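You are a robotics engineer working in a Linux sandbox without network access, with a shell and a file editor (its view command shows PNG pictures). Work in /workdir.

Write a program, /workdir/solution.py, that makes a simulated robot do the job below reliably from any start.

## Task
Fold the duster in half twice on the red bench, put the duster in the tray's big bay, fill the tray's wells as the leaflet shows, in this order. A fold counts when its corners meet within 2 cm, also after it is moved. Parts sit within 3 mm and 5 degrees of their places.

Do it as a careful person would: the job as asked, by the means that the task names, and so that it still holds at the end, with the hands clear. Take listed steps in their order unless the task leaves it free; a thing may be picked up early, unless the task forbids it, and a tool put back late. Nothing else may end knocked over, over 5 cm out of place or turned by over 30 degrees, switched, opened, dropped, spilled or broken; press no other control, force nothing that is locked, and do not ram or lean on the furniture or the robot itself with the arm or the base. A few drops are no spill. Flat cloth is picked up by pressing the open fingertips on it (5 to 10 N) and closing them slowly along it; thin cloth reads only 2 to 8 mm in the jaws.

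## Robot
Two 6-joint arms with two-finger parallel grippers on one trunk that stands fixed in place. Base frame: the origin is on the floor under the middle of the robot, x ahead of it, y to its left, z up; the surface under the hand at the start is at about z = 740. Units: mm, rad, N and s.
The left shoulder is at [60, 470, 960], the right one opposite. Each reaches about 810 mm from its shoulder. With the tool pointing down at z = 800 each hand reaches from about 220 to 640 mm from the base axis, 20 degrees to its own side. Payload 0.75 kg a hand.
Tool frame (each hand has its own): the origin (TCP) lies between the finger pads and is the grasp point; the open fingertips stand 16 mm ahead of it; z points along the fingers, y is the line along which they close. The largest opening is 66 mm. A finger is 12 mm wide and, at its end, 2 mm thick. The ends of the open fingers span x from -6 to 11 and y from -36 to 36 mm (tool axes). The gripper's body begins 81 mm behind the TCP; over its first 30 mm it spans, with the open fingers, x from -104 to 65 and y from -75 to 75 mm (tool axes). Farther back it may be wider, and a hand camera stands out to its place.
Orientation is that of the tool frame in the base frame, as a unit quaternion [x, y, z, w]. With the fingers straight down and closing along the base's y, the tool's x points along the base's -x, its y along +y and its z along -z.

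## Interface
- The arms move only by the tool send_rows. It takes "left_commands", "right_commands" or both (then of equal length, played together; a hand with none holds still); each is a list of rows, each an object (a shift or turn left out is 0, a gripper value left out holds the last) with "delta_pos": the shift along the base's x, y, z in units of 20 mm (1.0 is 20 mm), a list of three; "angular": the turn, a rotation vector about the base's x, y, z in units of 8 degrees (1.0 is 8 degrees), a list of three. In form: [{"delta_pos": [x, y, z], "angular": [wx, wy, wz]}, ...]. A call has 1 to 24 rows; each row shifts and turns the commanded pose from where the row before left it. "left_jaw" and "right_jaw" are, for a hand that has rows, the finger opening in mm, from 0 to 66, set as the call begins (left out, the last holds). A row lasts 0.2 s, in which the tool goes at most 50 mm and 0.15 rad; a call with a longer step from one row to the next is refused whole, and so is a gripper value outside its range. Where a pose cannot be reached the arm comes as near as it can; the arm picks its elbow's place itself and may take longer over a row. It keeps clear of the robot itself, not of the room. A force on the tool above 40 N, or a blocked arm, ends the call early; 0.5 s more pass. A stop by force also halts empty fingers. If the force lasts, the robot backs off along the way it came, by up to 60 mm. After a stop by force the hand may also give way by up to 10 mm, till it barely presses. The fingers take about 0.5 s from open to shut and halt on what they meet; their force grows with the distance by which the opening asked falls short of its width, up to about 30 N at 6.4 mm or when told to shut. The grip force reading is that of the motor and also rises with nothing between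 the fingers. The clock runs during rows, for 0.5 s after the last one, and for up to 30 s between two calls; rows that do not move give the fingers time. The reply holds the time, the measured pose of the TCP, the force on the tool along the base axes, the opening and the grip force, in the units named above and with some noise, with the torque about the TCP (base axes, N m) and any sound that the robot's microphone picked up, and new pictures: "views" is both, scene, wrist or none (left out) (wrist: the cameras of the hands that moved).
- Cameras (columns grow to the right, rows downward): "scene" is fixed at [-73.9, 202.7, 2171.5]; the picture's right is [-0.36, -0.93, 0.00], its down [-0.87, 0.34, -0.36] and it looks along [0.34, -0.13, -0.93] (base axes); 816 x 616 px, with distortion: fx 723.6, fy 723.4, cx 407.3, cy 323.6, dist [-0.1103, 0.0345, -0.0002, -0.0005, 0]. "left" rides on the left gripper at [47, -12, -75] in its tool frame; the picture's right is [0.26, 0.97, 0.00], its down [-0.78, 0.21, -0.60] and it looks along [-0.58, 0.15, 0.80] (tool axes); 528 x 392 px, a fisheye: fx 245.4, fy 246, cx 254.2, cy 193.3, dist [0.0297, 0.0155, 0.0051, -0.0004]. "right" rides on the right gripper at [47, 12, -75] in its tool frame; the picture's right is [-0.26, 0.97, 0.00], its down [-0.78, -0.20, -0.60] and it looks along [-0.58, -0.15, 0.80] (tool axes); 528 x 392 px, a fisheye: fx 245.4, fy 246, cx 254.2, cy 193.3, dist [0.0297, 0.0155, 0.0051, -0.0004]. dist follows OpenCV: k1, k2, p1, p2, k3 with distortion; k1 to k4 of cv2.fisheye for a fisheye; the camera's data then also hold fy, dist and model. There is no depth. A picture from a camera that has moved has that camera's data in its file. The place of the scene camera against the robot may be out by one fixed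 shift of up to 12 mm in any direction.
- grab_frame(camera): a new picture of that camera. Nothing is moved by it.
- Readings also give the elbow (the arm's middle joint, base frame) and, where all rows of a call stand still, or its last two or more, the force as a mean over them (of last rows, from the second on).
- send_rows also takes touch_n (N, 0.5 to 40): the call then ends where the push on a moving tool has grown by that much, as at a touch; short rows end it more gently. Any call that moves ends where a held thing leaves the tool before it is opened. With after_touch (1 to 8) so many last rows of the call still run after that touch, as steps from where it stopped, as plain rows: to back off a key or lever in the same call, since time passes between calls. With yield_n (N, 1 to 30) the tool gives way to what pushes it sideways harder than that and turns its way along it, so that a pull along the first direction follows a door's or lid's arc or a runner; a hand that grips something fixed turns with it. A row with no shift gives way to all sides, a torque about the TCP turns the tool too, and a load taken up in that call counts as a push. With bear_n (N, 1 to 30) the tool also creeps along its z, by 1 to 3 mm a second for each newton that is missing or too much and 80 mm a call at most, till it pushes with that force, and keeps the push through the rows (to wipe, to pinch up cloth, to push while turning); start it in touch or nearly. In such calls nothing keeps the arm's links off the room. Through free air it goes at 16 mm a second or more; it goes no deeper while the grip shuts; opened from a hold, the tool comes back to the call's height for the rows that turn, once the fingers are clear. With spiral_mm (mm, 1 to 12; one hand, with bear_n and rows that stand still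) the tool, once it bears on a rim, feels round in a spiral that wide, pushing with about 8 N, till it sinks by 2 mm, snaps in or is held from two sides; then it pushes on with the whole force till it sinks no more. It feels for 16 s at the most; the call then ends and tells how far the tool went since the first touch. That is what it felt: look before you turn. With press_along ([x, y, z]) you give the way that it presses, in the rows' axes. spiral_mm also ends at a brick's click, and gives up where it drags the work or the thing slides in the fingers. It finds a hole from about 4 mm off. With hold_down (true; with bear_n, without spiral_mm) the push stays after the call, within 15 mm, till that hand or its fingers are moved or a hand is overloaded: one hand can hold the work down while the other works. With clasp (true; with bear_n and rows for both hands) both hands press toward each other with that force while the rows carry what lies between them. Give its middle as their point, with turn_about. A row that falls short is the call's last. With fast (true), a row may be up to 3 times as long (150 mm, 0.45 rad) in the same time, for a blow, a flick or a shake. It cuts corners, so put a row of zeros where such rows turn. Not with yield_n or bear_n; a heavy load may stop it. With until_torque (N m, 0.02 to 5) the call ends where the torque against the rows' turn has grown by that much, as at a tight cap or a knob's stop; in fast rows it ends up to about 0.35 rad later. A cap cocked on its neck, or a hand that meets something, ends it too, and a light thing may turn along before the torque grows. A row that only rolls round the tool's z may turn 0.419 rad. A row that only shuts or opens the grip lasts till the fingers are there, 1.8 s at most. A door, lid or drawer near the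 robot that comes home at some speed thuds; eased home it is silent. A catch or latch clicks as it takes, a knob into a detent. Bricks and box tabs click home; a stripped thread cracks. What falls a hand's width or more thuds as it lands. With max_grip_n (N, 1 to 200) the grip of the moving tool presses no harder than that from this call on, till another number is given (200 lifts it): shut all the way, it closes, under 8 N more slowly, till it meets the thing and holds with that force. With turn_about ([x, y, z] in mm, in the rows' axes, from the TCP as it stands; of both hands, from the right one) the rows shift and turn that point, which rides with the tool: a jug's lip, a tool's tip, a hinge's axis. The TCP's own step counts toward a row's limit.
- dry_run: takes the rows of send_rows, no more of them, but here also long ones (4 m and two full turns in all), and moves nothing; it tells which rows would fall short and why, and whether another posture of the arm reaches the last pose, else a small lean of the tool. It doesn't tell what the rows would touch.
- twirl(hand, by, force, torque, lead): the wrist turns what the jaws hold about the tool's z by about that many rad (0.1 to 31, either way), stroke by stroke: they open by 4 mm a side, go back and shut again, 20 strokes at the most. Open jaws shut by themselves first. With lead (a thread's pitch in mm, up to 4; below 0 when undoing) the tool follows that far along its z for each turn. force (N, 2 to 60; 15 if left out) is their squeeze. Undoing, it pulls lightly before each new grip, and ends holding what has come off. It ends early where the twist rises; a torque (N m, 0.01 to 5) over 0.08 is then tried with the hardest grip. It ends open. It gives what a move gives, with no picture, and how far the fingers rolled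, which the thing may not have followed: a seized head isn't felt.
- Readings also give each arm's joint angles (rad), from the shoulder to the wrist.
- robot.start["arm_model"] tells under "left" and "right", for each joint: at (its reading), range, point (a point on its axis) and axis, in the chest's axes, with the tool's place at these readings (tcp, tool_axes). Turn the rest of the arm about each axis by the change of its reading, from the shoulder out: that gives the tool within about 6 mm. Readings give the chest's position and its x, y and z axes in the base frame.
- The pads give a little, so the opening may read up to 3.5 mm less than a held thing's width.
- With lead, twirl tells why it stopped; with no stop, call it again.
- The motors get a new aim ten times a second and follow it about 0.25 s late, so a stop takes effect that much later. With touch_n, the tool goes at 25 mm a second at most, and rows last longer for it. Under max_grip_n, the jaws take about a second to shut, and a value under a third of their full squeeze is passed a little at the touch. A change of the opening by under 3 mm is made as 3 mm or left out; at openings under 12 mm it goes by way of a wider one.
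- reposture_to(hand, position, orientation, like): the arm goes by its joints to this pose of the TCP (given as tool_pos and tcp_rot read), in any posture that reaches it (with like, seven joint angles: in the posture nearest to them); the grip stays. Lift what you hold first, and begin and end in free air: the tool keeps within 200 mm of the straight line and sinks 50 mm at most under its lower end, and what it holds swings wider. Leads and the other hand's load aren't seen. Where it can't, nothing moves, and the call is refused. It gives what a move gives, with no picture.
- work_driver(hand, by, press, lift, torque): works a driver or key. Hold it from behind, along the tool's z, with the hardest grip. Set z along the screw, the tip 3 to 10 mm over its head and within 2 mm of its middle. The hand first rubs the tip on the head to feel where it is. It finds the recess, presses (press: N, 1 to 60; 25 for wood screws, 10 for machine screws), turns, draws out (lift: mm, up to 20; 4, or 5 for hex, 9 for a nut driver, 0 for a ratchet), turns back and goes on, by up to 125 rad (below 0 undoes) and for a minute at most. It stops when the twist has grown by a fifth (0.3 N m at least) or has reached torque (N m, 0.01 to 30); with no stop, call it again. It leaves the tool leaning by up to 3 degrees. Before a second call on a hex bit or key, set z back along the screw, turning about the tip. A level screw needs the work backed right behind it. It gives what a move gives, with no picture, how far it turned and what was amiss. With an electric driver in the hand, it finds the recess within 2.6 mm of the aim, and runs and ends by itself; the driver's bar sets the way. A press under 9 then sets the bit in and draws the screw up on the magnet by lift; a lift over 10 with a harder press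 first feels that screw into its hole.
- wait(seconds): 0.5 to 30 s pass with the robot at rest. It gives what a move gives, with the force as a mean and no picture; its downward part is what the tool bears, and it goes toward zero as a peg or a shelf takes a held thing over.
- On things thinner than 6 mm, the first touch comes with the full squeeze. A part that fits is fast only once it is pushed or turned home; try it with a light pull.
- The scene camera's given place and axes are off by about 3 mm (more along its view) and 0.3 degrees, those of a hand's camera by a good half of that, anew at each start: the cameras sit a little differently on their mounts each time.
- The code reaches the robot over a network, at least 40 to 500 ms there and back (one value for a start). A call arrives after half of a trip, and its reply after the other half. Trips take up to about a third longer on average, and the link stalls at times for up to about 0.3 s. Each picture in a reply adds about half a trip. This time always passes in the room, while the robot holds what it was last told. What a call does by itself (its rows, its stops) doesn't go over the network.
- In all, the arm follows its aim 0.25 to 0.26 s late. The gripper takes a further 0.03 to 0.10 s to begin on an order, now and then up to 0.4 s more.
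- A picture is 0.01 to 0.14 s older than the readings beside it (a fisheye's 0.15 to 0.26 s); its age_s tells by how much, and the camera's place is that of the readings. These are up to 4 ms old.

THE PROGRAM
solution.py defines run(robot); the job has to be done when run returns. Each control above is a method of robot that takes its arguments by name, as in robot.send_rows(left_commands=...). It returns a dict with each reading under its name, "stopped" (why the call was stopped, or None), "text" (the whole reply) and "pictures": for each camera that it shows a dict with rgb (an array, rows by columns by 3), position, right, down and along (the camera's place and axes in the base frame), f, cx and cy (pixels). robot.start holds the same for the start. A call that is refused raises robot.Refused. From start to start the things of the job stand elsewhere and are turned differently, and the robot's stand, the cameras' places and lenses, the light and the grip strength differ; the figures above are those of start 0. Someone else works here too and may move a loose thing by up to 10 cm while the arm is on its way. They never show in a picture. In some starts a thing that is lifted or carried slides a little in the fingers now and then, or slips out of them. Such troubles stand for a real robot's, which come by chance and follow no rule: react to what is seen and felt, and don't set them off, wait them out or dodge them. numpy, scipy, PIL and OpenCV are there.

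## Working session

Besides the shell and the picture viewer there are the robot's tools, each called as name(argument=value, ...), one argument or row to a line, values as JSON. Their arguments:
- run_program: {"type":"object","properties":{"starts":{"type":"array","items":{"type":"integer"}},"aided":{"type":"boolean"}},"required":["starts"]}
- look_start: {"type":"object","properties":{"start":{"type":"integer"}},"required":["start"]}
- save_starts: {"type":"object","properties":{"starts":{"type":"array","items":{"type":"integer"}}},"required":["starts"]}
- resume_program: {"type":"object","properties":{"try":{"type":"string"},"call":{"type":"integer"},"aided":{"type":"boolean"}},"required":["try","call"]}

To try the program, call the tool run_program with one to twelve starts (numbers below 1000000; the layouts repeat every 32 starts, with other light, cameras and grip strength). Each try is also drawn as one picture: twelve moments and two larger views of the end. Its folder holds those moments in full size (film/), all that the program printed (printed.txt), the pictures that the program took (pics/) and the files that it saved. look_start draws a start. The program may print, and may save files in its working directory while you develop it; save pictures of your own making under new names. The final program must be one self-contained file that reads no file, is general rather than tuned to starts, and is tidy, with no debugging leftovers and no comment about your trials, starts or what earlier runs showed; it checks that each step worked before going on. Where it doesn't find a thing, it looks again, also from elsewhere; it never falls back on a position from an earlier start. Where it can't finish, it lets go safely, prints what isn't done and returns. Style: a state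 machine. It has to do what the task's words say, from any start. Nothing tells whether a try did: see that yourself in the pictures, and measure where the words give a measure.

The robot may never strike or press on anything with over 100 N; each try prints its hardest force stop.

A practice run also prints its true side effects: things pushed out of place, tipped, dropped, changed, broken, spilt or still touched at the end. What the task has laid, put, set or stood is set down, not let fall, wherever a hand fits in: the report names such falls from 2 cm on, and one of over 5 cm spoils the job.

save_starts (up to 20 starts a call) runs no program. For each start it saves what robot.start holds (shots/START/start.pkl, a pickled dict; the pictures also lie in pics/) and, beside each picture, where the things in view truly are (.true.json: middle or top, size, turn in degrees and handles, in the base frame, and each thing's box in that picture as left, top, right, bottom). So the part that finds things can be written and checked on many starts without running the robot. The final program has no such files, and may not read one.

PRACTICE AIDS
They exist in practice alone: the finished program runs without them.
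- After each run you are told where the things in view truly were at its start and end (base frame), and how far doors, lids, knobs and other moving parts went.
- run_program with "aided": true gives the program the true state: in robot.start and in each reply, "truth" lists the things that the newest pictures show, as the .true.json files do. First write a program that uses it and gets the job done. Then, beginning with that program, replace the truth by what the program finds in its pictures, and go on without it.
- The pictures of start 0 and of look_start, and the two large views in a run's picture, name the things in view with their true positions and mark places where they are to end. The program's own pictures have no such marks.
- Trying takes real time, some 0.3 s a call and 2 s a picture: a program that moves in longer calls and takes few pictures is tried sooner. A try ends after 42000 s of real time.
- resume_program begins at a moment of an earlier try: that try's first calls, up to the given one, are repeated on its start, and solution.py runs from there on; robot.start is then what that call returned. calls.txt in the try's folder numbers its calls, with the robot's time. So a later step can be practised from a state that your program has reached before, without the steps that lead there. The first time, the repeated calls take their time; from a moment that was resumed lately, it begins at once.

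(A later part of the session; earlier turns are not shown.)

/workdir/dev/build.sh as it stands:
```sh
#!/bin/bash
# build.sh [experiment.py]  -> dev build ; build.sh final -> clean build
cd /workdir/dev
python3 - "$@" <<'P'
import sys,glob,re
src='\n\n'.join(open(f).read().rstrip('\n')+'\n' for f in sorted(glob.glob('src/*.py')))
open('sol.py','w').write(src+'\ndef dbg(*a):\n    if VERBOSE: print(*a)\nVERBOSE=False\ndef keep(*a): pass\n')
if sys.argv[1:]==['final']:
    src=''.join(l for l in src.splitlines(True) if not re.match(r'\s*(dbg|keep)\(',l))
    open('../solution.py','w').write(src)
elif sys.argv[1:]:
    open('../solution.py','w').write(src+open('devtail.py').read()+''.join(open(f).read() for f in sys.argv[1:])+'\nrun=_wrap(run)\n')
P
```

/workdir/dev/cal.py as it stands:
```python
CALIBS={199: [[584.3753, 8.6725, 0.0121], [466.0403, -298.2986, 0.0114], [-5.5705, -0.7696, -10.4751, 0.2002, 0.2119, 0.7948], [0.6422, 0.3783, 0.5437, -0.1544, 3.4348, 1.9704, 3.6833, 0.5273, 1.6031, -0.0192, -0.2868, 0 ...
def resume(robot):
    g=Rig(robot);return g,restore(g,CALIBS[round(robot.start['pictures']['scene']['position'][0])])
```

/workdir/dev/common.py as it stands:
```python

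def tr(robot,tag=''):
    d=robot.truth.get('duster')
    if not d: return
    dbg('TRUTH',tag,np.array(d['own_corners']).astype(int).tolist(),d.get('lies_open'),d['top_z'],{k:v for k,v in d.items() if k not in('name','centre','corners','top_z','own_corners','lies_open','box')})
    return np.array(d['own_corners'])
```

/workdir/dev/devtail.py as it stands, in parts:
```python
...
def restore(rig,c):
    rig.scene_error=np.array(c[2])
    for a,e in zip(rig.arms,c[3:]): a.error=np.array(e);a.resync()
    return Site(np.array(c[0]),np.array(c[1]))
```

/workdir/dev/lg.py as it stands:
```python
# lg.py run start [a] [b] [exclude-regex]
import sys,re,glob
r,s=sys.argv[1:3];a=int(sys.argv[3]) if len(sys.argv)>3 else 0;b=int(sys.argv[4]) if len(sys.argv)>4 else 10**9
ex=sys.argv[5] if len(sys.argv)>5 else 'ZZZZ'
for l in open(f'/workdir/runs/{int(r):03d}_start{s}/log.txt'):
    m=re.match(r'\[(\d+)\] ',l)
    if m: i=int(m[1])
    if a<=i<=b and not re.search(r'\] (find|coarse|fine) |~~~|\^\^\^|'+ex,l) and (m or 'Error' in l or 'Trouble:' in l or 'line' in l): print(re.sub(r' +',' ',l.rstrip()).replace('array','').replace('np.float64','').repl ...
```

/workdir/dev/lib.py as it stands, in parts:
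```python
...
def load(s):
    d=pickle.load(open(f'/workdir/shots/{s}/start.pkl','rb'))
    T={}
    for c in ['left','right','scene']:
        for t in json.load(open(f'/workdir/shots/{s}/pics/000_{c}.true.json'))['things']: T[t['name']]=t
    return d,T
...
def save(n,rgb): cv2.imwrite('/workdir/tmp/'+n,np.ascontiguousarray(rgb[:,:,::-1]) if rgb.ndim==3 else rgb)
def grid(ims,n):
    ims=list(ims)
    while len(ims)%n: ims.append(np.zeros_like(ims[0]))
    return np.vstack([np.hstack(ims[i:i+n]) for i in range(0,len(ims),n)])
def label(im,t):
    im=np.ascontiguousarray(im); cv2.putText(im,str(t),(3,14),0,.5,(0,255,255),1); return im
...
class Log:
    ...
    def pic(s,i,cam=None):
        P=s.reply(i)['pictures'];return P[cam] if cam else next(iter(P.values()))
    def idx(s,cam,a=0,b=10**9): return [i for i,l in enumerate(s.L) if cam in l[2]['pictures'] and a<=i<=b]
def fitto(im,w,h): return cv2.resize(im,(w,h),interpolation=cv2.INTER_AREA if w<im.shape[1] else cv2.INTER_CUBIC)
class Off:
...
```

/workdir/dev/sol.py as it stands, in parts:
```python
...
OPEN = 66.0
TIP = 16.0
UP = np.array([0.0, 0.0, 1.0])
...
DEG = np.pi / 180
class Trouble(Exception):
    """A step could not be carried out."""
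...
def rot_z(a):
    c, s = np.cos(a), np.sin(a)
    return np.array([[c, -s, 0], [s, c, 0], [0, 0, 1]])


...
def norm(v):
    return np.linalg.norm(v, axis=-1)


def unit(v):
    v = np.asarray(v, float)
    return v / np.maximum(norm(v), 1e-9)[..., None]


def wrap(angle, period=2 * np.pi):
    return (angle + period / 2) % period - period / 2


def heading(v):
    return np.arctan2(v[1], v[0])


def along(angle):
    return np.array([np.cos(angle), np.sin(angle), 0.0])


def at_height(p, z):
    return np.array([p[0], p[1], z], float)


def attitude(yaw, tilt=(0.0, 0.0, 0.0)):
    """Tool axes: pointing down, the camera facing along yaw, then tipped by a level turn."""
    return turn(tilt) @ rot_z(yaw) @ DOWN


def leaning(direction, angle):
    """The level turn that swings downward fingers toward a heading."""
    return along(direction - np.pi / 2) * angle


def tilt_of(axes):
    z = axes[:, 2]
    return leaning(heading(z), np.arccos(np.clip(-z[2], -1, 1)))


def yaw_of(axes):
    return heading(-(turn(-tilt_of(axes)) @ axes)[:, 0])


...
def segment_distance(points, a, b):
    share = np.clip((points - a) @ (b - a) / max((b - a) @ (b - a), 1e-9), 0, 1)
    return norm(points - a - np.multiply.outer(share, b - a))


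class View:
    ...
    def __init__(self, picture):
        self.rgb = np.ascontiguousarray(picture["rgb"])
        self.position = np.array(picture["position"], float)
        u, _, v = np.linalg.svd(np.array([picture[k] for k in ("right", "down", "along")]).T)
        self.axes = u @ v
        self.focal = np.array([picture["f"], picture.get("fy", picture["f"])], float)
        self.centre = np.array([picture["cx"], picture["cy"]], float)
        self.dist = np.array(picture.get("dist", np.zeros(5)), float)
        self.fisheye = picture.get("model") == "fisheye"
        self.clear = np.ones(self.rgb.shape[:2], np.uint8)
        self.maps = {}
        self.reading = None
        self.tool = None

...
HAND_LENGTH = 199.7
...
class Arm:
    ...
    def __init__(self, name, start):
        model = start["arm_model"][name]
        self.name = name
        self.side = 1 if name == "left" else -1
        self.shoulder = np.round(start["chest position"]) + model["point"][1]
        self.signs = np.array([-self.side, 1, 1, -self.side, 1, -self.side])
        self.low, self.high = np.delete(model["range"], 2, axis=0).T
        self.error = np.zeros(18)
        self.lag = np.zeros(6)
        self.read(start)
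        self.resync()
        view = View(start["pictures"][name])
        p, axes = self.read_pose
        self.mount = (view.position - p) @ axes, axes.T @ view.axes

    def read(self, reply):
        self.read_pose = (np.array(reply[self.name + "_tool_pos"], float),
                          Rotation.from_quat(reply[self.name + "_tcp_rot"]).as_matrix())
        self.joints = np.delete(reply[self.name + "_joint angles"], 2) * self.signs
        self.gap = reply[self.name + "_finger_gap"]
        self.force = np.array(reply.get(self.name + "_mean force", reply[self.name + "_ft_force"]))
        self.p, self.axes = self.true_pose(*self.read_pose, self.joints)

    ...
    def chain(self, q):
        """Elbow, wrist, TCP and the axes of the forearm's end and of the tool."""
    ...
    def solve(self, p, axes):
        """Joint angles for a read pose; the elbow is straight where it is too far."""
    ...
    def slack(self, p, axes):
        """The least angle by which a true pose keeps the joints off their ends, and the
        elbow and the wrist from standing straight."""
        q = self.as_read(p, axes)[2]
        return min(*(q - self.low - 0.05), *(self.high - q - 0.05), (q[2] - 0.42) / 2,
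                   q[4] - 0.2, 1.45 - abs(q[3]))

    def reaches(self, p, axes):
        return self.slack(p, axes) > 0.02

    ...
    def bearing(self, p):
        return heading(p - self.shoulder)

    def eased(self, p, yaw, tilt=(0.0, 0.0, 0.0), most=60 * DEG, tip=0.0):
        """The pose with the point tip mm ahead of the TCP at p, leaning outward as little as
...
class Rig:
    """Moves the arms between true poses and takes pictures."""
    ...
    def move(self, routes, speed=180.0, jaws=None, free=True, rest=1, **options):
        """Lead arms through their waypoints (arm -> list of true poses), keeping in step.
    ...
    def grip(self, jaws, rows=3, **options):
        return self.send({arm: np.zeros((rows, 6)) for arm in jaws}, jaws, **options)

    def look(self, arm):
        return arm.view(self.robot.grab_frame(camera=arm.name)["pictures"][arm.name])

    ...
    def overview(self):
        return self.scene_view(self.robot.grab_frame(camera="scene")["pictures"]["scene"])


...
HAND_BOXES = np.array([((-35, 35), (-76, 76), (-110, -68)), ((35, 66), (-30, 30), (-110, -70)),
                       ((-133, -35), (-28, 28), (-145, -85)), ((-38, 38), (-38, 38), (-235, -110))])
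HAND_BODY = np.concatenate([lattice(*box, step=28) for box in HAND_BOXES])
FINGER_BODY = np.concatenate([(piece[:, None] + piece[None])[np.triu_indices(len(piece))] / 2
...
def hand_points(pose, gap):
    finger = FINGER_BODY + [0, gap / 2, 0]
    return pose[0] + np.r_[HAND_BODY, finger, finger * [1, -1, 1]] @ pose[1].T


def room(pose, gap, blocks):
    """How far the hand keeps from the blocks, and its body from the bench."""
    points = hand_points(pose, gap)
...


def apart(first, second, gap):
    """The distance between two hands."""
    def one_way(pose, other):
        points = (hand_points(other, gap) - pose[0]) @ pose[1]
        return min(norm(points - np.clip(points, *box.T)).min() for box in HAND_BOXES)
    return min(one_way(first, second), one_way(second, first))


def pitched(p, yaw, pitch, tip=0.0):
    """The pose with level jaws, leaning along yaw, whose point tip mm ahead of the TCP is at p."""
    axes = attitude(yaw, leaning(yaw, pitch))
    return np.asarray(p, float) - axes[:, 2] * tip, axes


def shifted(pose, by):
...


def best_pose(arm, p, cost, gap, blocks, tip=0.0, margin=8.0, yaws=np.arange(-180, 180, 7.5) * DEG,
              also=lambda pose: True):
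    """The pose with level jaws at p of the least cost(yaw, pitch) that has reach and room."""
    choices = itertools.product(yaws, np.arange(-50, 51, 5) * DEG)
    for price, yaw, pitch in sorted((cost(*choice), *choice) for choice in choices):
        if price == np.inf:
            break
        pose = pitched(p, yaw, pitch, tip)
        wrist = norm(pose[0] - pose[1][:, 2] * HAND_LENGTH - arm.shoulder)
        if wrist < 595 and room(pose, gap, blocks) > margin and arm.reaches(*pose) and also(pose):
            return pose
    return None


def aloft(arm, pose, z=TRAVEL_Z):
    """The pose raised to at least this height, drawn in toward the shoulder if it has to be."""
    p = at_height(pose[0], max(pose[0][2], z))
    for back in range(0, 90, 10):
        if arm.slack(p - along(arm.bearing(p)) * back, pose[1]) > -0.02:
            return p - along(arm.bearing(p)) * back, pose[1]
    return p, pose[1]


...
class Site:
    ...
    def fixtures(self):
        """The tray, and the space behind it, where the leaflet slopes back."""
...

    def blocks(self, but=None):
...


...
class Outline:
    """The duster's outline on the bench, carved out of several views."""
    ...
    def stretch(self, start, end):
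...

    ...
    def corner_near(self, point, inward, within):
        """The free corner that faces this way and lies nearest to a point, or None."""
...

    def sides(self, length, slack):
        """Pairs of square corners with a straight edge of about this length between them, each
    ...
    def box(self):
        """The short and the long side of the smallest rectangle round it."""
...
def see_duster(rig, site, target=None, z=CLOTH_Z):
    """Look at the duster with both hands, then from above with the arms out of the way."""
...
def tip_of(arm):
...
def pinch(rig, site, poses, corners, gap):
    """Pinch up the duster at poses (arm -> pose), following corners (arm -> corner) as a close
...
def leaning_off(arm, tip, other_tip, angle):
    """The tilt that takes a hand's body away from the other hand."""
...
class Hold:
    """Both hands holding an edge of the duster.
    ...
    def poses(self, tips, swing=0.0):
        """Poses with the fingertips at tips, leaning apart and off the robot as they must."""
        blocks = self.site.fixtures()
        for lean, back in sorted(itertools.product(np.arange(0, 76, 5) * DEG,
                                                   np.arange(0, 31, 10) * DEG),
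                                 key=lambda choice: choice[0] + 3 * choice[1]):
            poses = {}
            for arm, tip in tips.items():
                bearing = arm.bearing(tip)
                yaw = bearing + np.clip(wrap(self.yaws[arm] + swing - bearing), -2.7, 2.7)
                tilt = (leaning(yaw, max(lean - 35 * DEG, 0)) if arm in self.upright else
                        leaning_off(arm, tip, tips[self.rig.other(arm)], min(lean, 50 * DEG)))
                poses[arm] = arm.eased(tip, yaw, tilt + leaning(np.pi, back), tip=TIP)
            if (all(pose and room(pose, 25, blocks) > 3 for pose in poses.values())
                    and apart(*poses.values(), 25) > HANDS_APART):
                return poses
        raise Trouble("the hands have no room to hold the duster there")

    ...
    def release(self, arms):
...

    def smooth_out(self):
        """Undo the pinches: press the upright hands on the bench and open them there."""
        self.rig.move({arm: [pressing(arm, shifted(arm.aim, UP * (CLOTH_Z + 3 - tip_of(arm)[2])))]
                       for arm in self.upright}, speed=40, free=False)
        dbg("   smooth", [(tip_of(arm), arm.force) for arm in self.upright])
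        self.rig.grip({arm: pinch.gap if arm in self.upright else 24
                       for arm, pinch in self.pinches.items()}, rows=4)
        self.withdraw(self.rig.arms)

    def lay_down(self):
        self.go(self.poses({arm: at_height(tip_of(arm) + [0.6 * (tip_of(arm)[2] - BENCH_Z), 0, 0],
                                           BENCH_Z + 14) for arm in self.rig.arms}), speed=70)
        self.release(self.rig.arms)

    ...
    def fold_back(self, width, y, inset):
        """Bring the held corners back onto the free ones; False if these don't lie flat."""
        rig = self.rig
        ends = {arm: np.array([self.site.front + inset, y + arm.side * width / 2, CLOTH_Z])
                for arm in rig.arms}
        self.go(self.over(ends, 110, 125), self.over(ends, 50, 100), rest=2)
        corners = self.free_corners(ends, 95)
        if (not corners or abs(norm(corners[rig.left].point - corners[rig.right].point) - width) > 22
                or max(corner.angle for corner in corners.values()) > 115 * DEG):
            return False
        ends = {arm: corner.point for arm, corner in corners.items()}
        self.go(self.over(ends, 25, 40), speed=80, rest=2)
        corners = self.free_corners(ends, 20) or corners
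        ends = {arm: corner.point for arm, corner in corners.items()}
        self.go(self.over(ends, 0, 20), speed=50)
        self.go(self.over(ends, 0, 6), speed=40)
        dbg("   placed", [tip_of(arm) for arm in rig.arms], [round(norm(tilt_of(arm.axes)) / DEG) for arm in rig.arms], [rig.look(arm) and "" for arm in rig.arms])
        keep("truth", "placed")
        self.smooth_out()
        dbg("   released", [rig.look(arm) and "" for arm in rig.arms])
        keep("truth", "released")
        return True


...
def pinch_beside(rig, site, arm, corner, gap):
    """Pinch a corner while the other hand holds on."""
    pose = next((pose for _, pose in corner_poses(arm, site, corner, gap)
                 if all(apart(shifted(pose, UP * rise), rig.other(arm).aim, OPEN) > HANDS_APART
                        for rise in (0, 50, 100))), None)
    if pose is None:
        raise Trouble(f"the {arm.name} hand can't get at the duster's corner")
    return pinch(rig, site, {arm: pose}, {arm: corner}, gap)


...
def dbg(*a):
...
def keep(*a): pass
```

View /workdir/tmp/a.png

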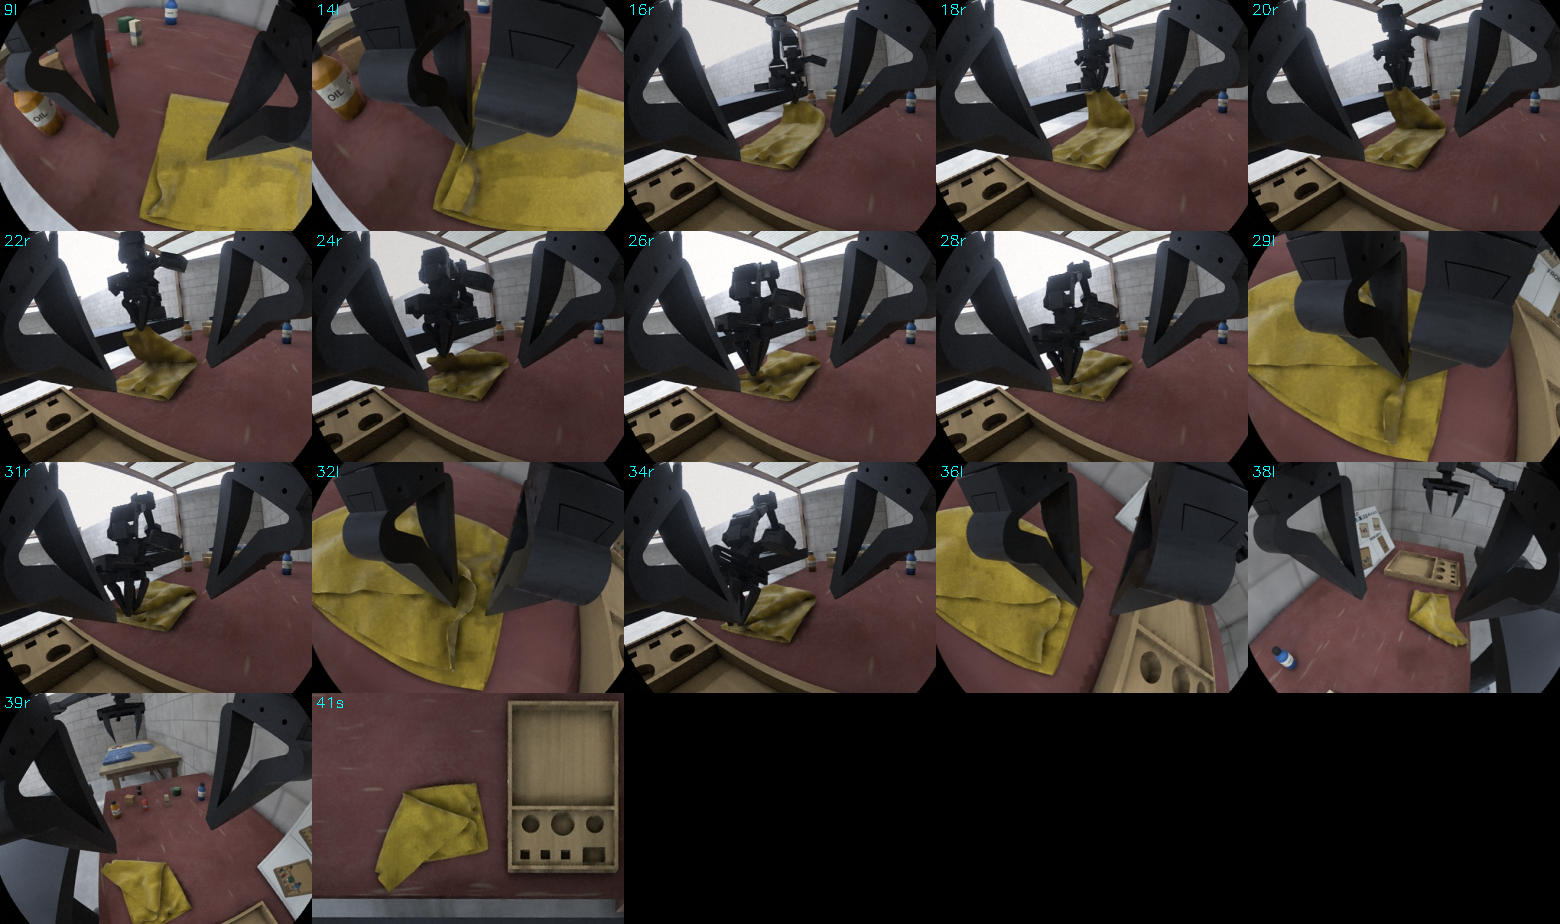

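```bash
cd /workdir/dev; cat > v4.py <<'E'
# v4.py run:start:idx[:x0,y0,w] ... : enlarged crops
import sys
from lib import *
ims=[];L={}
for a in sys.argv[1:]:
    p=a.split(':');k=(p[0],p[1])
    if k not in L: L[k]=Log(*k)
    x,y,w=map(int,p[3].split(',')) if len(p)>3 else (130,100,260)
    ims.append(label(fitto(L[k].pic(int(p[2]))['rgb'][::-1,::-1][y:y+w,x:x+w],390,390),a))
save('a.png',grid(ims,min(4,len(ims))))
E
python3 v4.py 20:26:8 20:26:33 21:26:32 21:26:36
```

```text
(no output)
```

View /workdir/tmp/a.png

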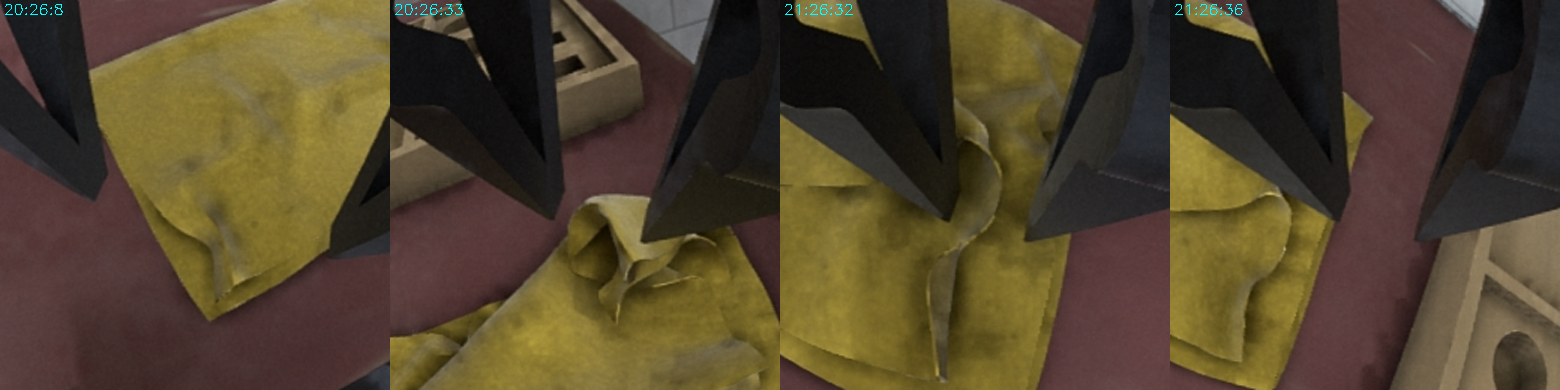

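```bash
cd /workdir/dev; python3 - <<'E'
from lib import *
import os,collections
C=collections.defaultdict(list)
for s in sorted(map(int,os.listdir('../shots'))):
    try: d,T=load(s)
    except Exception as e: continue
    b=T['red bench'];t=T.get('wooden kit tray')
    bc=b.get('centre') or b.get('top');
    C[(round(bc[0]-350),round(bc[1]))].append((s,t and (round(t['centre'][0]-178),round(t['centre'][1]+116),t['yaw'])))
for k in sorted(C): print(k,C[k])
E
```

```text
(240, -150) [(17, (290, -339, -90.0))]
(240, -100) [(3, (290, -289, -90.0)), (6, (290, -289, -90.0)), (7, (290, -289, -90.0)), (11, (290, -289, -90.0)), (13, (290, -289, -90.0)), (14, (290, -289, -90.0)), (19, (290, -289, -90.0)), (27, (290, -289, -90.0)), (29, (290, -289, -90.0))]
(240, -50) [(8, (290, -239, -90.0)), (25, (290, -239, -90.0))]
(240, 0) [(0, (290, -189, -90.0)), (1, (290, -189, -90.0)), (2, (290, -189, -90.0)), (10, (290, -189, -90.0)), (12, (290, -189, -90.0)), (15, (290, -189, -90.0)), (16, (290, -189, -90.0)), (20, (290, -189, -90.0)), (24, (290, -189, -90.0)), (26, (290, -189, -90.0)), (28, (290, -189, -90.0)), (30, (290, -189, -90.0)), (31, (290, -189, -90.0))]
(240, 50) [(22, (290, -139, -90.0))]
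(290, -100) [(4, (340, -289, -90.0))]
(290, -50) [(18, (340, -239, -90.0)), (21, (340, -239, -90.0))]
(290, 0) [(5, (340, -189, -90.0)), (23, (340, -189, -90.0))]
(340, -50) [(9, (390, -239, -90.0))]
```

```bash
cd /workdir/dev; cat > mkcal.py <<'E'
# mkcal.py run:start ... : calibrations keyed by the scene camera's place
import sys
from lib import *
out={}
for a in sys.argv[1:]:
    l=Log(*a.split(':'))
    c=[s for s in l.S if s[2]=='calib'][-1][3:]
    out[round(l.L[0][2]['pictures']['scene']['position'][0],1)]=[np.round(x,4).tolist() for x in c]
open('cal.py','w').write('\nCALIBS='+repr(out)+'''
def resume(robot):
    g=Rig(robot);x=robot.start['pictures']['scene']['position'][0];return g,restore(g,CALIBS[min(CALIBS,key=lambda k:abs(k-x))])
''')
E
python3 mkcal.py 18:26 18:21 14:1 14:24; python3 lg.py 14 1 190 200 | grep -A1 see;python3 lg.py 14 24 255 270 | grep -A1 see
python3 - <<'E'
import re
p='src/27_room.py';s=open(p).read()
a=s.index('def apart(');b=s.index('def pitched(')
s=s[:a]+'''def apart(poses, gap):
    """The distance between the two hands and forearms in these poses (arm -> pose)."""
    def forearm(arm):
        return arm.chain(arm.solve(*poses[arm]))[:2]

    distances = []
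    for arm, other in itertools.permutations(poses):
        points = hand_points(poses[other], gap)
        own = (points - poses[arm][0]) @ poses[arm][1]
        distances += [norm(own - np.clip(own, *box.T)).min() for box in HAND_BOXES]
        distances += [segment_distance(points, *forearm(arm)).min() - FOREARM_RADIUS,
                      segment_distance(np.linspace(*forearm(other), 12), *forearm(arm)).min()
                      - 2 * FOREARM_RADIUS]
    return min(distances)


'''+s[b:]
s=s.replace("HAND_BODY = np","FOREARM_RADIUS = 45.0\nHAND_BODY = np")
open(p,'w').write(s)
p='src/45_fold.py';s=open(p).read()
s=s.replace("apart(*poses.values(), 25)","apart(poses, 25)").replace("apart(shifted(pose, UP * rise), rig.other(arm).aim, OPEN)","apart({arm: shifted(pose, UP * rise), rig.other(arm): rig.other(arm).aim}, OPEN)")
s=s.replace("        self.smooth_out()\n","        self.release(rig.arms)\n")
a=s.index('    def smooth_out(');b=s.index('    def lay_down(');s=s[:a]+s[b:]
open(p,'w').write(s)
E
./build.sh; cat > q1.py <<'E'
from lib import *
from sol import *
o=Off(18,26);g=o.rig;L,R=g.arms;site=o.site
from scipy.optimize import minimize
for a in g.arms:a.error*=0
def pose(tip,yaw,t): 
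    A=attitude(yaw,leaning(heading(t),norm(np.array(t))));return tip-A[:,2]*TIP,A
for x0,lane in((290,0),(290,45),(330,0),(370,-30)):
  print(x0,lane)
  for f,h in((0,3),(.25,90),(.5,115),(.75,90),(1,8)):
    y=lane+137*(1-2*f);tl=np.array([x0+18,y,740+h]);trr=np.array([x0+137,y,740+h]);yl=(-45+90*f)*DEG;yr=(55-100*f)*DEG
    def ev(v):
        P={L:pose(tl,yl,v[:2]),R:pose(trr,yr,v[2:])}
        return apart(P,25),min(a.slack(*P[a]) for a in P),min(room(P[a],25,site.fixtures()) for a in P)
    def c(v):
        a,s,r=ev(v);return 3*v[:2]@v[:2]+v[2:]@v[2:]+max(0,22-a)/4+max(0,.03-s)*30+max(0,6-r)/4+sum(max(0,norm(p[0]-p[1][:,2]*200-A.shoulder)-590) for A,p in((L,pose(tl,yl,v[:2])),(R,pose(trr,yr,v[2:]))))/10
    r=min((minimize(c,v,method='Nelder-Mead',options=dict(maxfev=250)) for v in([.3,-.3,.3,.6],[.1,-.4,-.3,.5])),key=lambda r:r.fun)
    print('  ',f,(r.x/DEG).round(),np.array(ev(r.x)))
E
python3 q1.py
```

```text
[197] see 0.51 [148.4 321.1] [(322,-119,97),(462,-132,90),(474,189,97),(335,188,74)]
[197] TRUTH [[325,-125,741],[345,187,741],[338,177,746],[330,-123,742]] 0.47 [ 5. 13.]
[263] see 0.50 [150. 321.2] [(350,-149,93),(482,-139,97),(452,179,85),(313,154,84)]
[263] TRUTH [[353,-146,750],[356,-154,742],[321,147,741],[333,148,743]] 0.46 [12. 12.]
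290 0
   0 [-2. -5. 28. 31.] [ 0.    0.03 17.  ]
   0.25 [ 9. -1. -2. 24.] [ 0.    0.12 28.67]
   0.5 [ 13. -15.   9.  49.] [22.    0.21 37.19]
   0.75 [  7.  -6. -20.  26.] [22.    0.24 32.11]
   1 [  4. -23. -24.  12.] [23.21  0.11  6.  ]
290 45
   0 [ -0. -35.  12.  52.] [22.   -0.13 -8.79]
   0.25 [ 14. -15.  -8.  61.] [35.3   0.15 23.54]
   0.5 [  8. -17.  -4.  50.] [22.12  0.39 42.61]
   0.75 [  6.  -7. -19.  25.] [22.11  0.26 32.32]
   1 [  6. -21. -25.  11.] [26.64  0.11  7.91]
330 0
   0 [ 11. -28.  17.  43.] [12.84 -0.05  6.  ]
   0.25 [  9. -26.  14.  54.] [22.    0.04 63.94]
   0.5 [  8. -17.  -4.  50.] [22.12  0.4  74.58]
   0.75 [  7.  -6. -20.  26.] [22.    0.15 55.95]
   1 [ 16. -19. -16.   1.] [34.54  0.03 13.56]
370 -30
   0 [ 10. -34.  16.  43.] [21.67 -0.07  5.92]
   0.25 [  3. -20. -12.  61.] [22.01  0.04 51.49]
   0.5 [  8. -17.  -4.  50.] [22.12  0.34 59.83]
   0.75 [  7. -18. -15.  23.] [22.    0.12 36.92]
   1 [  7. -46. -15.  -1.] [22.    0.01 -1.19]
```

```bash
cd /workdir/dev; cat > exp12.py <<'E'

GAP=50
def run(robot):
    g,site=resume(robot);L,R=g.arms
    o=see_duster(g,site)
    S=o.sides(150,30);S.sort(key=lambda s:s[1].point[1])
    (_,D,E),(_,B,A)=S[0],S[-1]
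    u=unit(A.point+B.point-D.point-E.point);v=np.cross(u,UP);h0=heading(v)
    pose=pitched(at_height(E.point-v*10+u*4,741),h0,0,TIP)
    P=pinch(g,site,{R:pose},{R:E},32)
    tip=tip_of(R)
    asides=(R.eased(tip,h0,leaning_off(R,tip,D.point,lean*DEG),tip=TIP) for lean in (45,40,35,30,25))
    g.move({R:[next(p for p in asides if p and room(p,0,site.blocks())>5)]})
    P.update(pinch_beside(g,site,L,D,GAP))
    s={a:at_height(tip_of(a),740) for a in g.arms};tw=P[L].twist
    def poses(tips,f): return Hold(g,site,0,{L:h0+tw+(45-90*f)*DEG,R:h0}).poses(tips)
    def go(tips,f,speed=80):
        p=poses(tips,f);g.move({a:[p[a]] for a in p},speed,rest=2);V={a:g.look(a) for a in g.arms};keep('truth',f'{L.gap} {R.gap} {[round(norm(tilt_of(a.axes))/DEG) for a in g.arms]}');return V
    drag=A.point[1]-80
    go({a:s[a]-u*(drag-60)*.6+UP*50 for a in s},.15)
    go({a:s[a]-u*(drag-60)+UP*120 for a in s},.3)
    V=go({a:s[a]+u*(150-drag)+UP*120 for a in s},.5)
    o=Outline([*V.values(),g.overview()],site)
    a2=o.corner_near(A.point-u*drag,A.inward,60);dbg(a2 and a2.point)
    C=tr(robot);a2=C[np.argsort(C[:,2])[:2]].mean(0)
    w=unit(at_height(a2-(D.point-u*drag),0))
    def over(back,h):
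        return {L:at_height(a2-rot_z(h0+tw-45*DEG)@P[L].offset*.9-w*back,740+h),R:at_height(a2+B.point-A.point-v*12-w*(back+5),740+h)}
    go(over(70,95),.75);go(over(20,50),1);go(over(0,22),1,50);go(over(0,9),1,40)
    g.grip({L:24,R:20},rows=4);keep('truth','open');g.move({a:[aloft(a,shifted(a.aim,UP*55),0)] for a in g.arms},speed=80,rest=2);g.look(L);g.look(R)
    o=see_duster(g,site)
E
./build.sh common.py cal.py exp12.py
```

```text
(no output)
```

resume_program(
  try="018_start26",
  call=190,
  aided=true,
)

```text
start 26: the program ran to its end; ended at 431 s after 35 calls; force stops 0; side effects: care cloth is still touched; picture: runs/022_start26/film.png
truly, at the start (base frame, mm): duster middle [457.0, 16.0, 755.0], its own corners [[454.0, 121.0, 741.0], [462.0, 9.0, 741.0], [518.0, -122.0, 744.0], [423.0, 57.0, 741.0]], 24% lying open; red bench top [590.0, 0.0, 740.0], turned -90.0 degrees; tray's big bay top [531.0, -305.0, 748.0], turned -90.0 degrees; oil bottle middle [310.0, 277.0, 785.0], turned -172.0 degrees; beeswax tin middle [637.0, 425.0, 758.0], turned -25.0 degrees; soap bottle middle [734.0, 329.0, 785.0], turned 58.0 degrees; red filler stick middle [385.0, 264.0, 768.0], turned -122.0 degrees; cream filler stick middle [552.0, 263.0, 768.0], turned -63.0 degrees; cork rubber middle [392.0, 422.0, 765.0], turned -34.0 degrees; wooden kit tray middle [468.0, -305.0, 756.0], turned -90.0 degrees
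truly, at the end (base frame, mm): duster middle [355.0, 9.0, 780.0], its own corners [[266.0, 58.0, 741.0], [271.0, 54.0, 742.0], [288.0, -22.0, 831.0], [301.0, -23.0, 828.0]], 21% lying open; red bench top [590.0, 0.0, 740.0], turned -90.0 degrees; tray's big bay top [531.0, -305.0, 748.0], turned -90.0 degrees; oil bottle middle [320.0, 342.0, 785.0], turned -159.0 degrees; beeswax tin middle [637.0, 425.0, 758.0], turned -25.0 degrees; soap bottle middle [734.0, 329.0, 785.0], turned 58.0 degrees; black filler stick middle [449.0, 508.0, 768.0], turned 47.0 degrees; red filler stick middle [457.0, 343.0, 768.0], turned -109.0 degrees; cream filler stick middle [558.0, 343.0, 768.0], turned -13.0 degrees; cork rubber middle [392.0, 422.0, 765.0], turned -34.0 degrees; wooden kit tray middle [468.0, -305.0, 756.0], turned -90.0 degrees
room to hold the duster there")
<run_path>.Trouble: the hands have no room to hold the duster there
```

```bash
cd /workdir/dev; python3 lg.py 22 26 6; python3 v1.py 22 26 8 100
```

```text
[7] close look right [1.4 0.6 0. ] 97
[9] pressed [('r',7,1,([1.4,2.2,1.2]),([-7.,-5.,12.]),(([9.9,2.3]),-130))]
[12] pinched [1.7] ['']
[12] TRUTH pinched [[291,178,741],[296,173,742],[336,-128,746],[344,-131,741]] 0.49 [ 7. 10.]
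[15] close look left [ 5.6 -14.8 0. ] 92
[17] pressed [('l',76,29,([ 1.1,-5.5,0.2]),([-7.,9.,9.]),(([18.8,-3.6]),26))]
[20] pinched [2.3] ['']
[20] TRUTH pinched [[283,162,741],[287,157,742],[347,-121,759],[344,-113,756]] 0.46 [6. 9.]
[23] TRUTH 2.3 1.7 [27,20] [[266,115,741],[270,110,742],[347,-151,802],[346,-143,800]] 0.43 [6. 8.]
[26] TRUTH 2.3 1.7 [30,20] [[266,64,741],[271,59,742],[347,-159,852],[347,-151,851]] 0.37 [7. 8.]
[29] TRUTH 2.1 1.7 [25,25] [[266,58,741],[271,54,742],[330,-70,852],[334,-65,853]] 0.25 [6. 6.]
[30] [269.7 56.8 742. ]
[30] TRUTH [[266,58,741],[271,54,742],[330,-70,852],[334,-65,853]] 0.25 886.00 {}
[33] TRUTH 2.1 1.7 [21,39] [[266,58,741],[271,54,742],[288,-22,831],[301,-23,828]] 0.21 [ 6. 13.]
[33] Traceback (most recent call last):
 File "solution.py",line 2032,in run
 File "solution.py",line 2086,in run
 File "solution.py",line 2075,in go
 File "solution.py",line 2073,in poses
 File "solution.py",line 1191,in poses
<run_path>.Trouble: the hands have no room to hold the duster there
```

View /workdir/tmp/a.png

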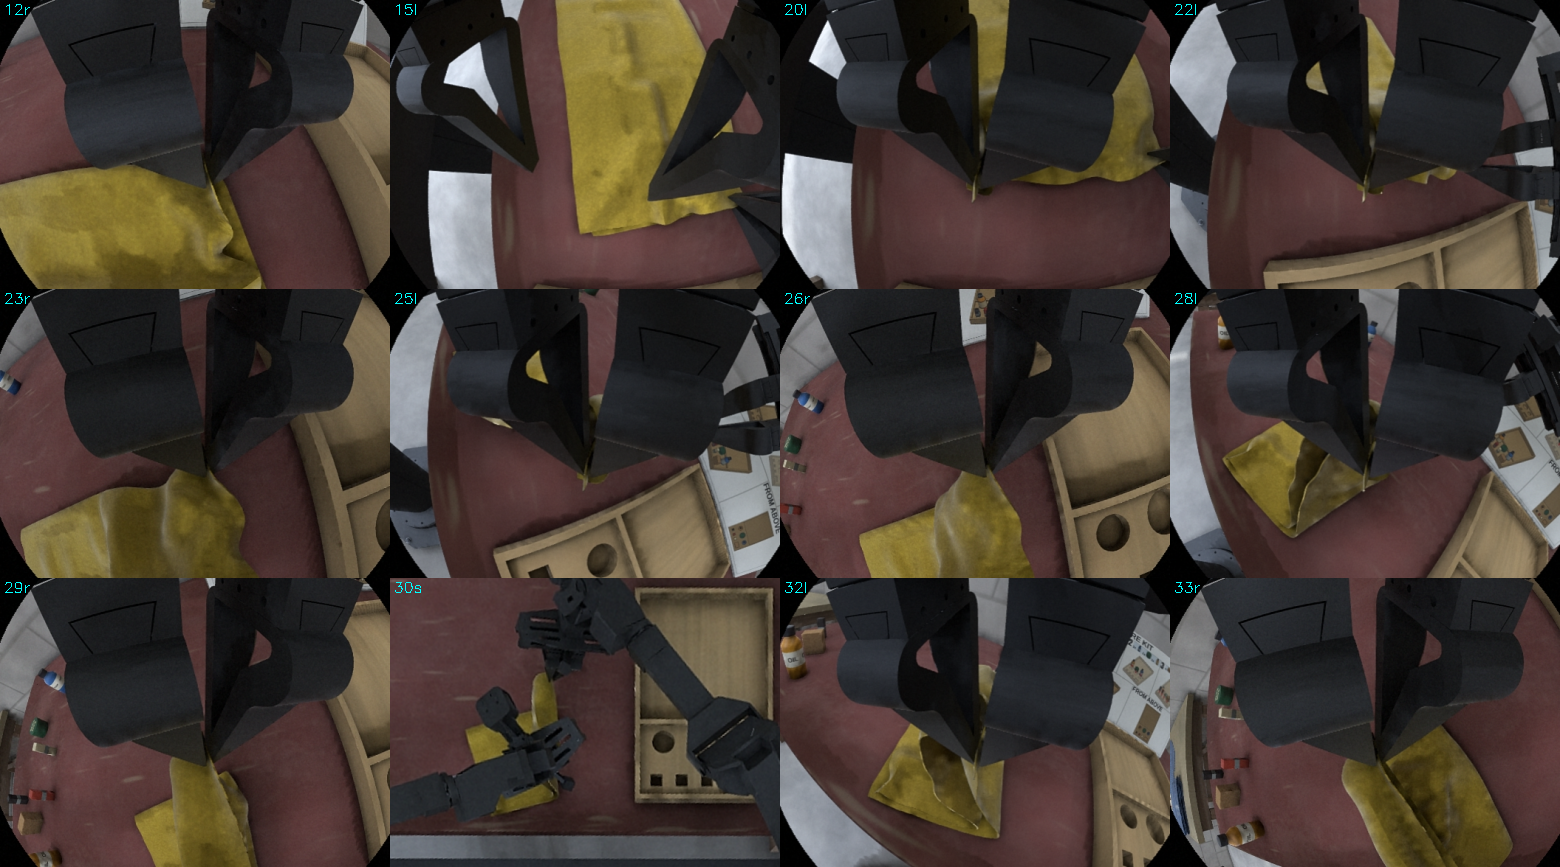

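```bash
cd /workdir/dev; python3 - <<'E'
p='src/27_room.py';s=open(p).read()
s=s.replace('''        distances += [norm(own - np.clip(own, *box.T)).min() for box in HAND_BOXES]
        distances += [segment''','''        beyond = np.maximum(HAND_BOXES[..., 0] - own[:, None], own[:, None] - HAND_BOXES[..., 1])
        distances += [(norm(np.maximum(beyond, 0)) + np.minimum(beyond.max(-1), 0)).min(),
                      segment''')
s=s.replace('''def aloft(''','''def pair_poses(tips, yaws, before, blocks, firm):
    """Poses of both hands with their fingertips at tips: as near to upright, to their yaws and
    to the poses before as reach and room allow. The firm hands give way the least."""
    arms = list(tips)
    yaws = {arm: arm.bearing(tips[arm]) + np.clip(wrap(yaws[arm] - arm.bearing(tips[arm])), -2.6, 2.6)
            for arm in arms}
    weights = np.concatenate([np.array([1.0, 1, 0.9]) * (1.5 if arm in firm else 1) for arm in arms])
    last = np.concatenate([tilt_of(before[arm][1]) for arm in arms])
    away = np.concatenate([leaning(heading(along(arm.bearing(tips[arm])) + unit(tips[other] - tips[arm])), 0.7)
                           for arm, other in itertools.permutations(arms)])

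    def poses(values):
        axes = {arm: attitude(yaws[arm] + swing, (x, y, 0))
                for arm, (x, y, swing) in zip(arms, values.reshape(2, 3))}
        return {arm: (tips[arm] - axes[arm][:, 2] * TIP, axes[arm]) for arm in arms}

    def shortfalls(values):
        pair = poses(values)
        return np.maximum([26 - apart(pair, 22)] + [
            short for arm, pose in pair.items() for short in (
                11 - room(pose, 22, blocks), 12 - 150 * arm.slack(*pose), arm.stretch(*pose) - 588)], 0)

    for first in (last, away):
        values = least_squares(lambda v: np.r_[weights * v, 0.5 * (v - last), 0.4 * shortfalls(v)],
                               first + 0.01, diff_step=1e-4, xtol=3e-3, ftol=1e-3, max_nfev=30).x
        if shortfalls(values).max() < 7:
            return poses(values)
    raise Trouble("the hands have no room to hold the duster there")


def aloft(''')
s=s.replace('''        wrist = norm(pose[0] - pose[1][:, 2] * HAND_LENGTH - arm.shoulder)
        if wrist < 595 and room(pose, gap, blocks) > margin and arm.reaches(*pose) and also(pose):''','''        if (arm.stretch(*pose) < 595 and room(pose, gap, blocks) > margin and arm.reaches(*pose)
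                and also(pose)):''')
open(p,'w').write(s)
p='src/20_arm.py';s=open(p).read()
s=s.replace('''    def reaches(self''','''    def stretch(self, p, axes):
        return norm(p - axes[:, 2] * HAND_LENGTH - self.shoulder)

    def reaches(self''')
open(p,'w').write(s)
s=open('exp12.py').read()
s=s.replace("return Hold(g,site,0,{L:h0+tw+(45-90*f)*DEG,R:h0}).poses(tips)","return pair_poses(tips,{L:h0+tw*(1-f)+(45-90*f)*DEG,R:h0},{a:a.aim for a in g.arms},site.fixtures(),[L])")
s=s.replace("rot_z(h0+tw-45*DEG)@","rot_z(yaw_of(L.axes))@").replace("{[round(norm(tilt_of(a.axes))/DEG) for a in g.arms]}","{[(round(yaw_of(a.axes)/DEG),round(heading(a.axes[:,2])/DEG),round(norm(tilt_of(a.axes))/DEG)) for a in g.arms]}")
open('exp12.py','w').write(s)
E
./build.sh common.py cal.py exp12.py; cat > q1.py <<'E'
from lib import *
from sol import *
import time
o=Off(18,26);g=o.rig;L,R=g.arms;site=o.site
for x0,ye in((270,60),(290,80),(370,38)):
  print(x0,ye);P={L:pitched([0,0,0],.8,.2),R:pitched([0,0,0],2,.6)}
  for f,y,h in((.15,-130,50),(.3,ye-232,120),(.5,ye-155,120),(.75,ye-88,95),(1,ye-38,50),(1,ye-18,22),(1,ye-18,9)):
    t=time.time();P=pair_poses({L:np.array([x0+18,y,740.+h]),R:np.array([x0+143,y,740.+h])},{L:(45-90*f)*DEG,R:0},P,site.fixtures(),[L])
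    print('  ',f,[(round(yaw_of(a)/DEG),round(heading(a[:,2])/DEG),round(norm(tilt_of(a))/DEG)) for _,a in P.values()],round(apart(P,22)),round(time.time()-t,2))
E
python3 q1.py
```

```text
270 60
   0.15 [(25, -67, 15), (2, 116, 31)] 26 0.23
   0.3 [(25, -70, 28), (1, 115, 20)] 26 0.15
   0.5 [(-1, -54, 29), (-3, 130, 24)] 26 0.16
   0.75 [(-26, -26, 23), (1, 147, 28)] 26 0.13
   1 [(-36, -69, 23), (1, 119, 43)] 25 0.42
   1 [(-43, -78, 23), (1, 117, 45)] 25 0.07
   1 [(-45, -81, 25), (1, 116, 43)] 23 0.11
290 80
   0.15 [(34, -115, 27), (7, 134, 36)] 26 0.13
   0.3 [(26, -73, 25), (0, 123, 22)] 26 0.09
   0.5 [(-1, -56, 27), (-3, 134, 27)] 26 0.15
   0.75 [(-26, -13, 23), (-6, 131, 30)] 26 0.11
   1 [(-40, -48, 23), (1, 116, 39)] 26 0.34
   1 [(-43, -58, 24), (1, 105, 39)] 25 0.21
   1 [(-46, -59, 23), (-1, 103, 42)] 25 0.16
370 38
   0.15 [(34, -58, 27), (0, 150, 13)] 26 0.14
   0.3 [(19, -62, 46), (-3, 148, 8)] 26 0.15
   0.5 [(1, -53, 39), (-3, 130, 12)] 26 0.16
   0.75 [(-23, -26, 29), (9, 109, 28)] 26 0.11
   1 [(-57, -10, 21), (1, 91, 27)] 26 0.15
   1 [(-58, -6, 26), (-3, 78, 29)] 26 0.15
   1 [(-59, -8, 23), (-2, 81, 34)] 26 0.11
```

resume_program(
  try="018_start26",
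  call=190,
  aided=true,
)

```text
start 26: the program ran to its end; ended at 436 s after 38 calls; force stops 0; side effects: care cloth is still touched; picture: runs/023_start26/film.png
truly, at the start (base frame, mm): duster middle [457.0, 16.0, 755.0], its own corners [[454.0, 121.0, 741.0], [462.0, 9.0, 741.0], [518.0, -122.0, 744.0], [423.0, 57.0, 741.0]], 24% lying open; red bench top [590.0, 0.0, 740.0], turned -90.0 degrees; tray's big bay top [531.0, -305.0, 748.0], turned -90.0 degrees; oil bottle middle [310.0, 277.0, 785.0], turned -172.0 degrees; beeswax tin middle [637.0, 425.0, 758.0], turned -25.0 degrees; soap bottle middle [734.0, 329.0, 785.0], turned 58.0 degrees; red filler stick middle [385.0, 264.0, 768.0], turned -122.0 degrees; cream filler stick middle [552.0, 263.0, 768.0], turned -63.0 degrees; cork rubber middle [392.0, 422.0, 765.0], turned -34.0 degrees; wooden kit tray middle [468.0, -305.0, 756.0], turned -90.0 degrees
truly, at the end (base frame, mm): duster middle [341.0, 35.0, 763.0], its own corners [[263.0, 62.0, 741.0], [267.0, 58.0, 742.0], [280.0, 48.0, 789.0], [296.0, 45.0, 785.0]], 17% lying open; red bench top [590.0, 0.0, 740.0], turned -90.0 degrees; tray's big bay top [531.0, -305.0, 748.0], turned -90.0 degrees; oil bottle middle [320.0, 342.0, 785.0], turned -159.0 degrees; beeswax tin middle [637.0, 425.0, 758.0], turned -25.0 degrees; soap bottle middle [734.0, 329.0, 785.0], turned 58.0 degrees; black filler stick middle [449.0, 508.0, 768.0], turned 47.0 degrees; red filler stick middle [457.0, 343.0, 768.0], turned -109.0 degrees; cream filler stick middle [558.0, 343.0, 768.0], turned -13.0 degrees; cork rubber middle [392.0, 422.0, 765.0], turned -34.0 degrees; wooden kit tray middle [468.0, -305.0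, 756.0], turned -90.0 degrees
room to hold the duster there")
<run_path>.Trouble: the hands have no room to hold the duster there
```

```bash
cd /workdir/dev; python3 lg.py 23 26 20; python3 v1.py 23 26 28 100
```

```text
[20] pinched [2.7] ['']
[20] TRUTH pinched [[285,163,741],[290,158,742],[337,-122,752],[340,-118,741]] 0.46 [ 7. 12.]
[23] TRUTH 2.7 1.7 [(61,-61,23),(9,148,27)] [[271,119,741],[276,114,742],[338,-148,791],[345,-142,782]] 0.43 [ 7. 13.]
[26] TRUTH 2.7 1.7 [(41,-56,30),(4,172,19)] [[263,62,741],[268,57,742],[340,-160,844],[349,-152,836]] 0.37 [ 7. 14.]
[29] TRUTH 2.7 1.7 [(20,11,35),(0,132,10)] [[263,62,741],[268,58,742],[335,-64,855],[344,-52,857]] 0.25 [ 6. 15.]
[30] None
[30] TRUTH [[263,62,741],[268,58,742],[335,-64,855],[344,-52,857]] 0.25 903.00 {}
[33] TRUTH 2.7 1.7 [(-3,22,32),(6,123,20)] [[263,62,741],[268,58,742],[293,-1,809],[307,7,815]] 0.19 [ 6. 17.]
[36] TRUTH 3.4 1.9 [(-59,101,9),(1,115,61)] [[263,62,741],[267,58,742],[280,48,789],[296,45,785]] 0.17 [ 6. 53. 58. 50. 53. 17.]
[36] Traceback (most recent call last):
 File "solution.py",line 2066,in run
 File "solution.py",line 2120,in run
 File "solution.py",line 2109,in go
 File "solution.py",line 2107,in poses
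 File "solution.py",line 624,in pair_poses
<run_path>.Trouble: the hands have no room to hold the duster there
```

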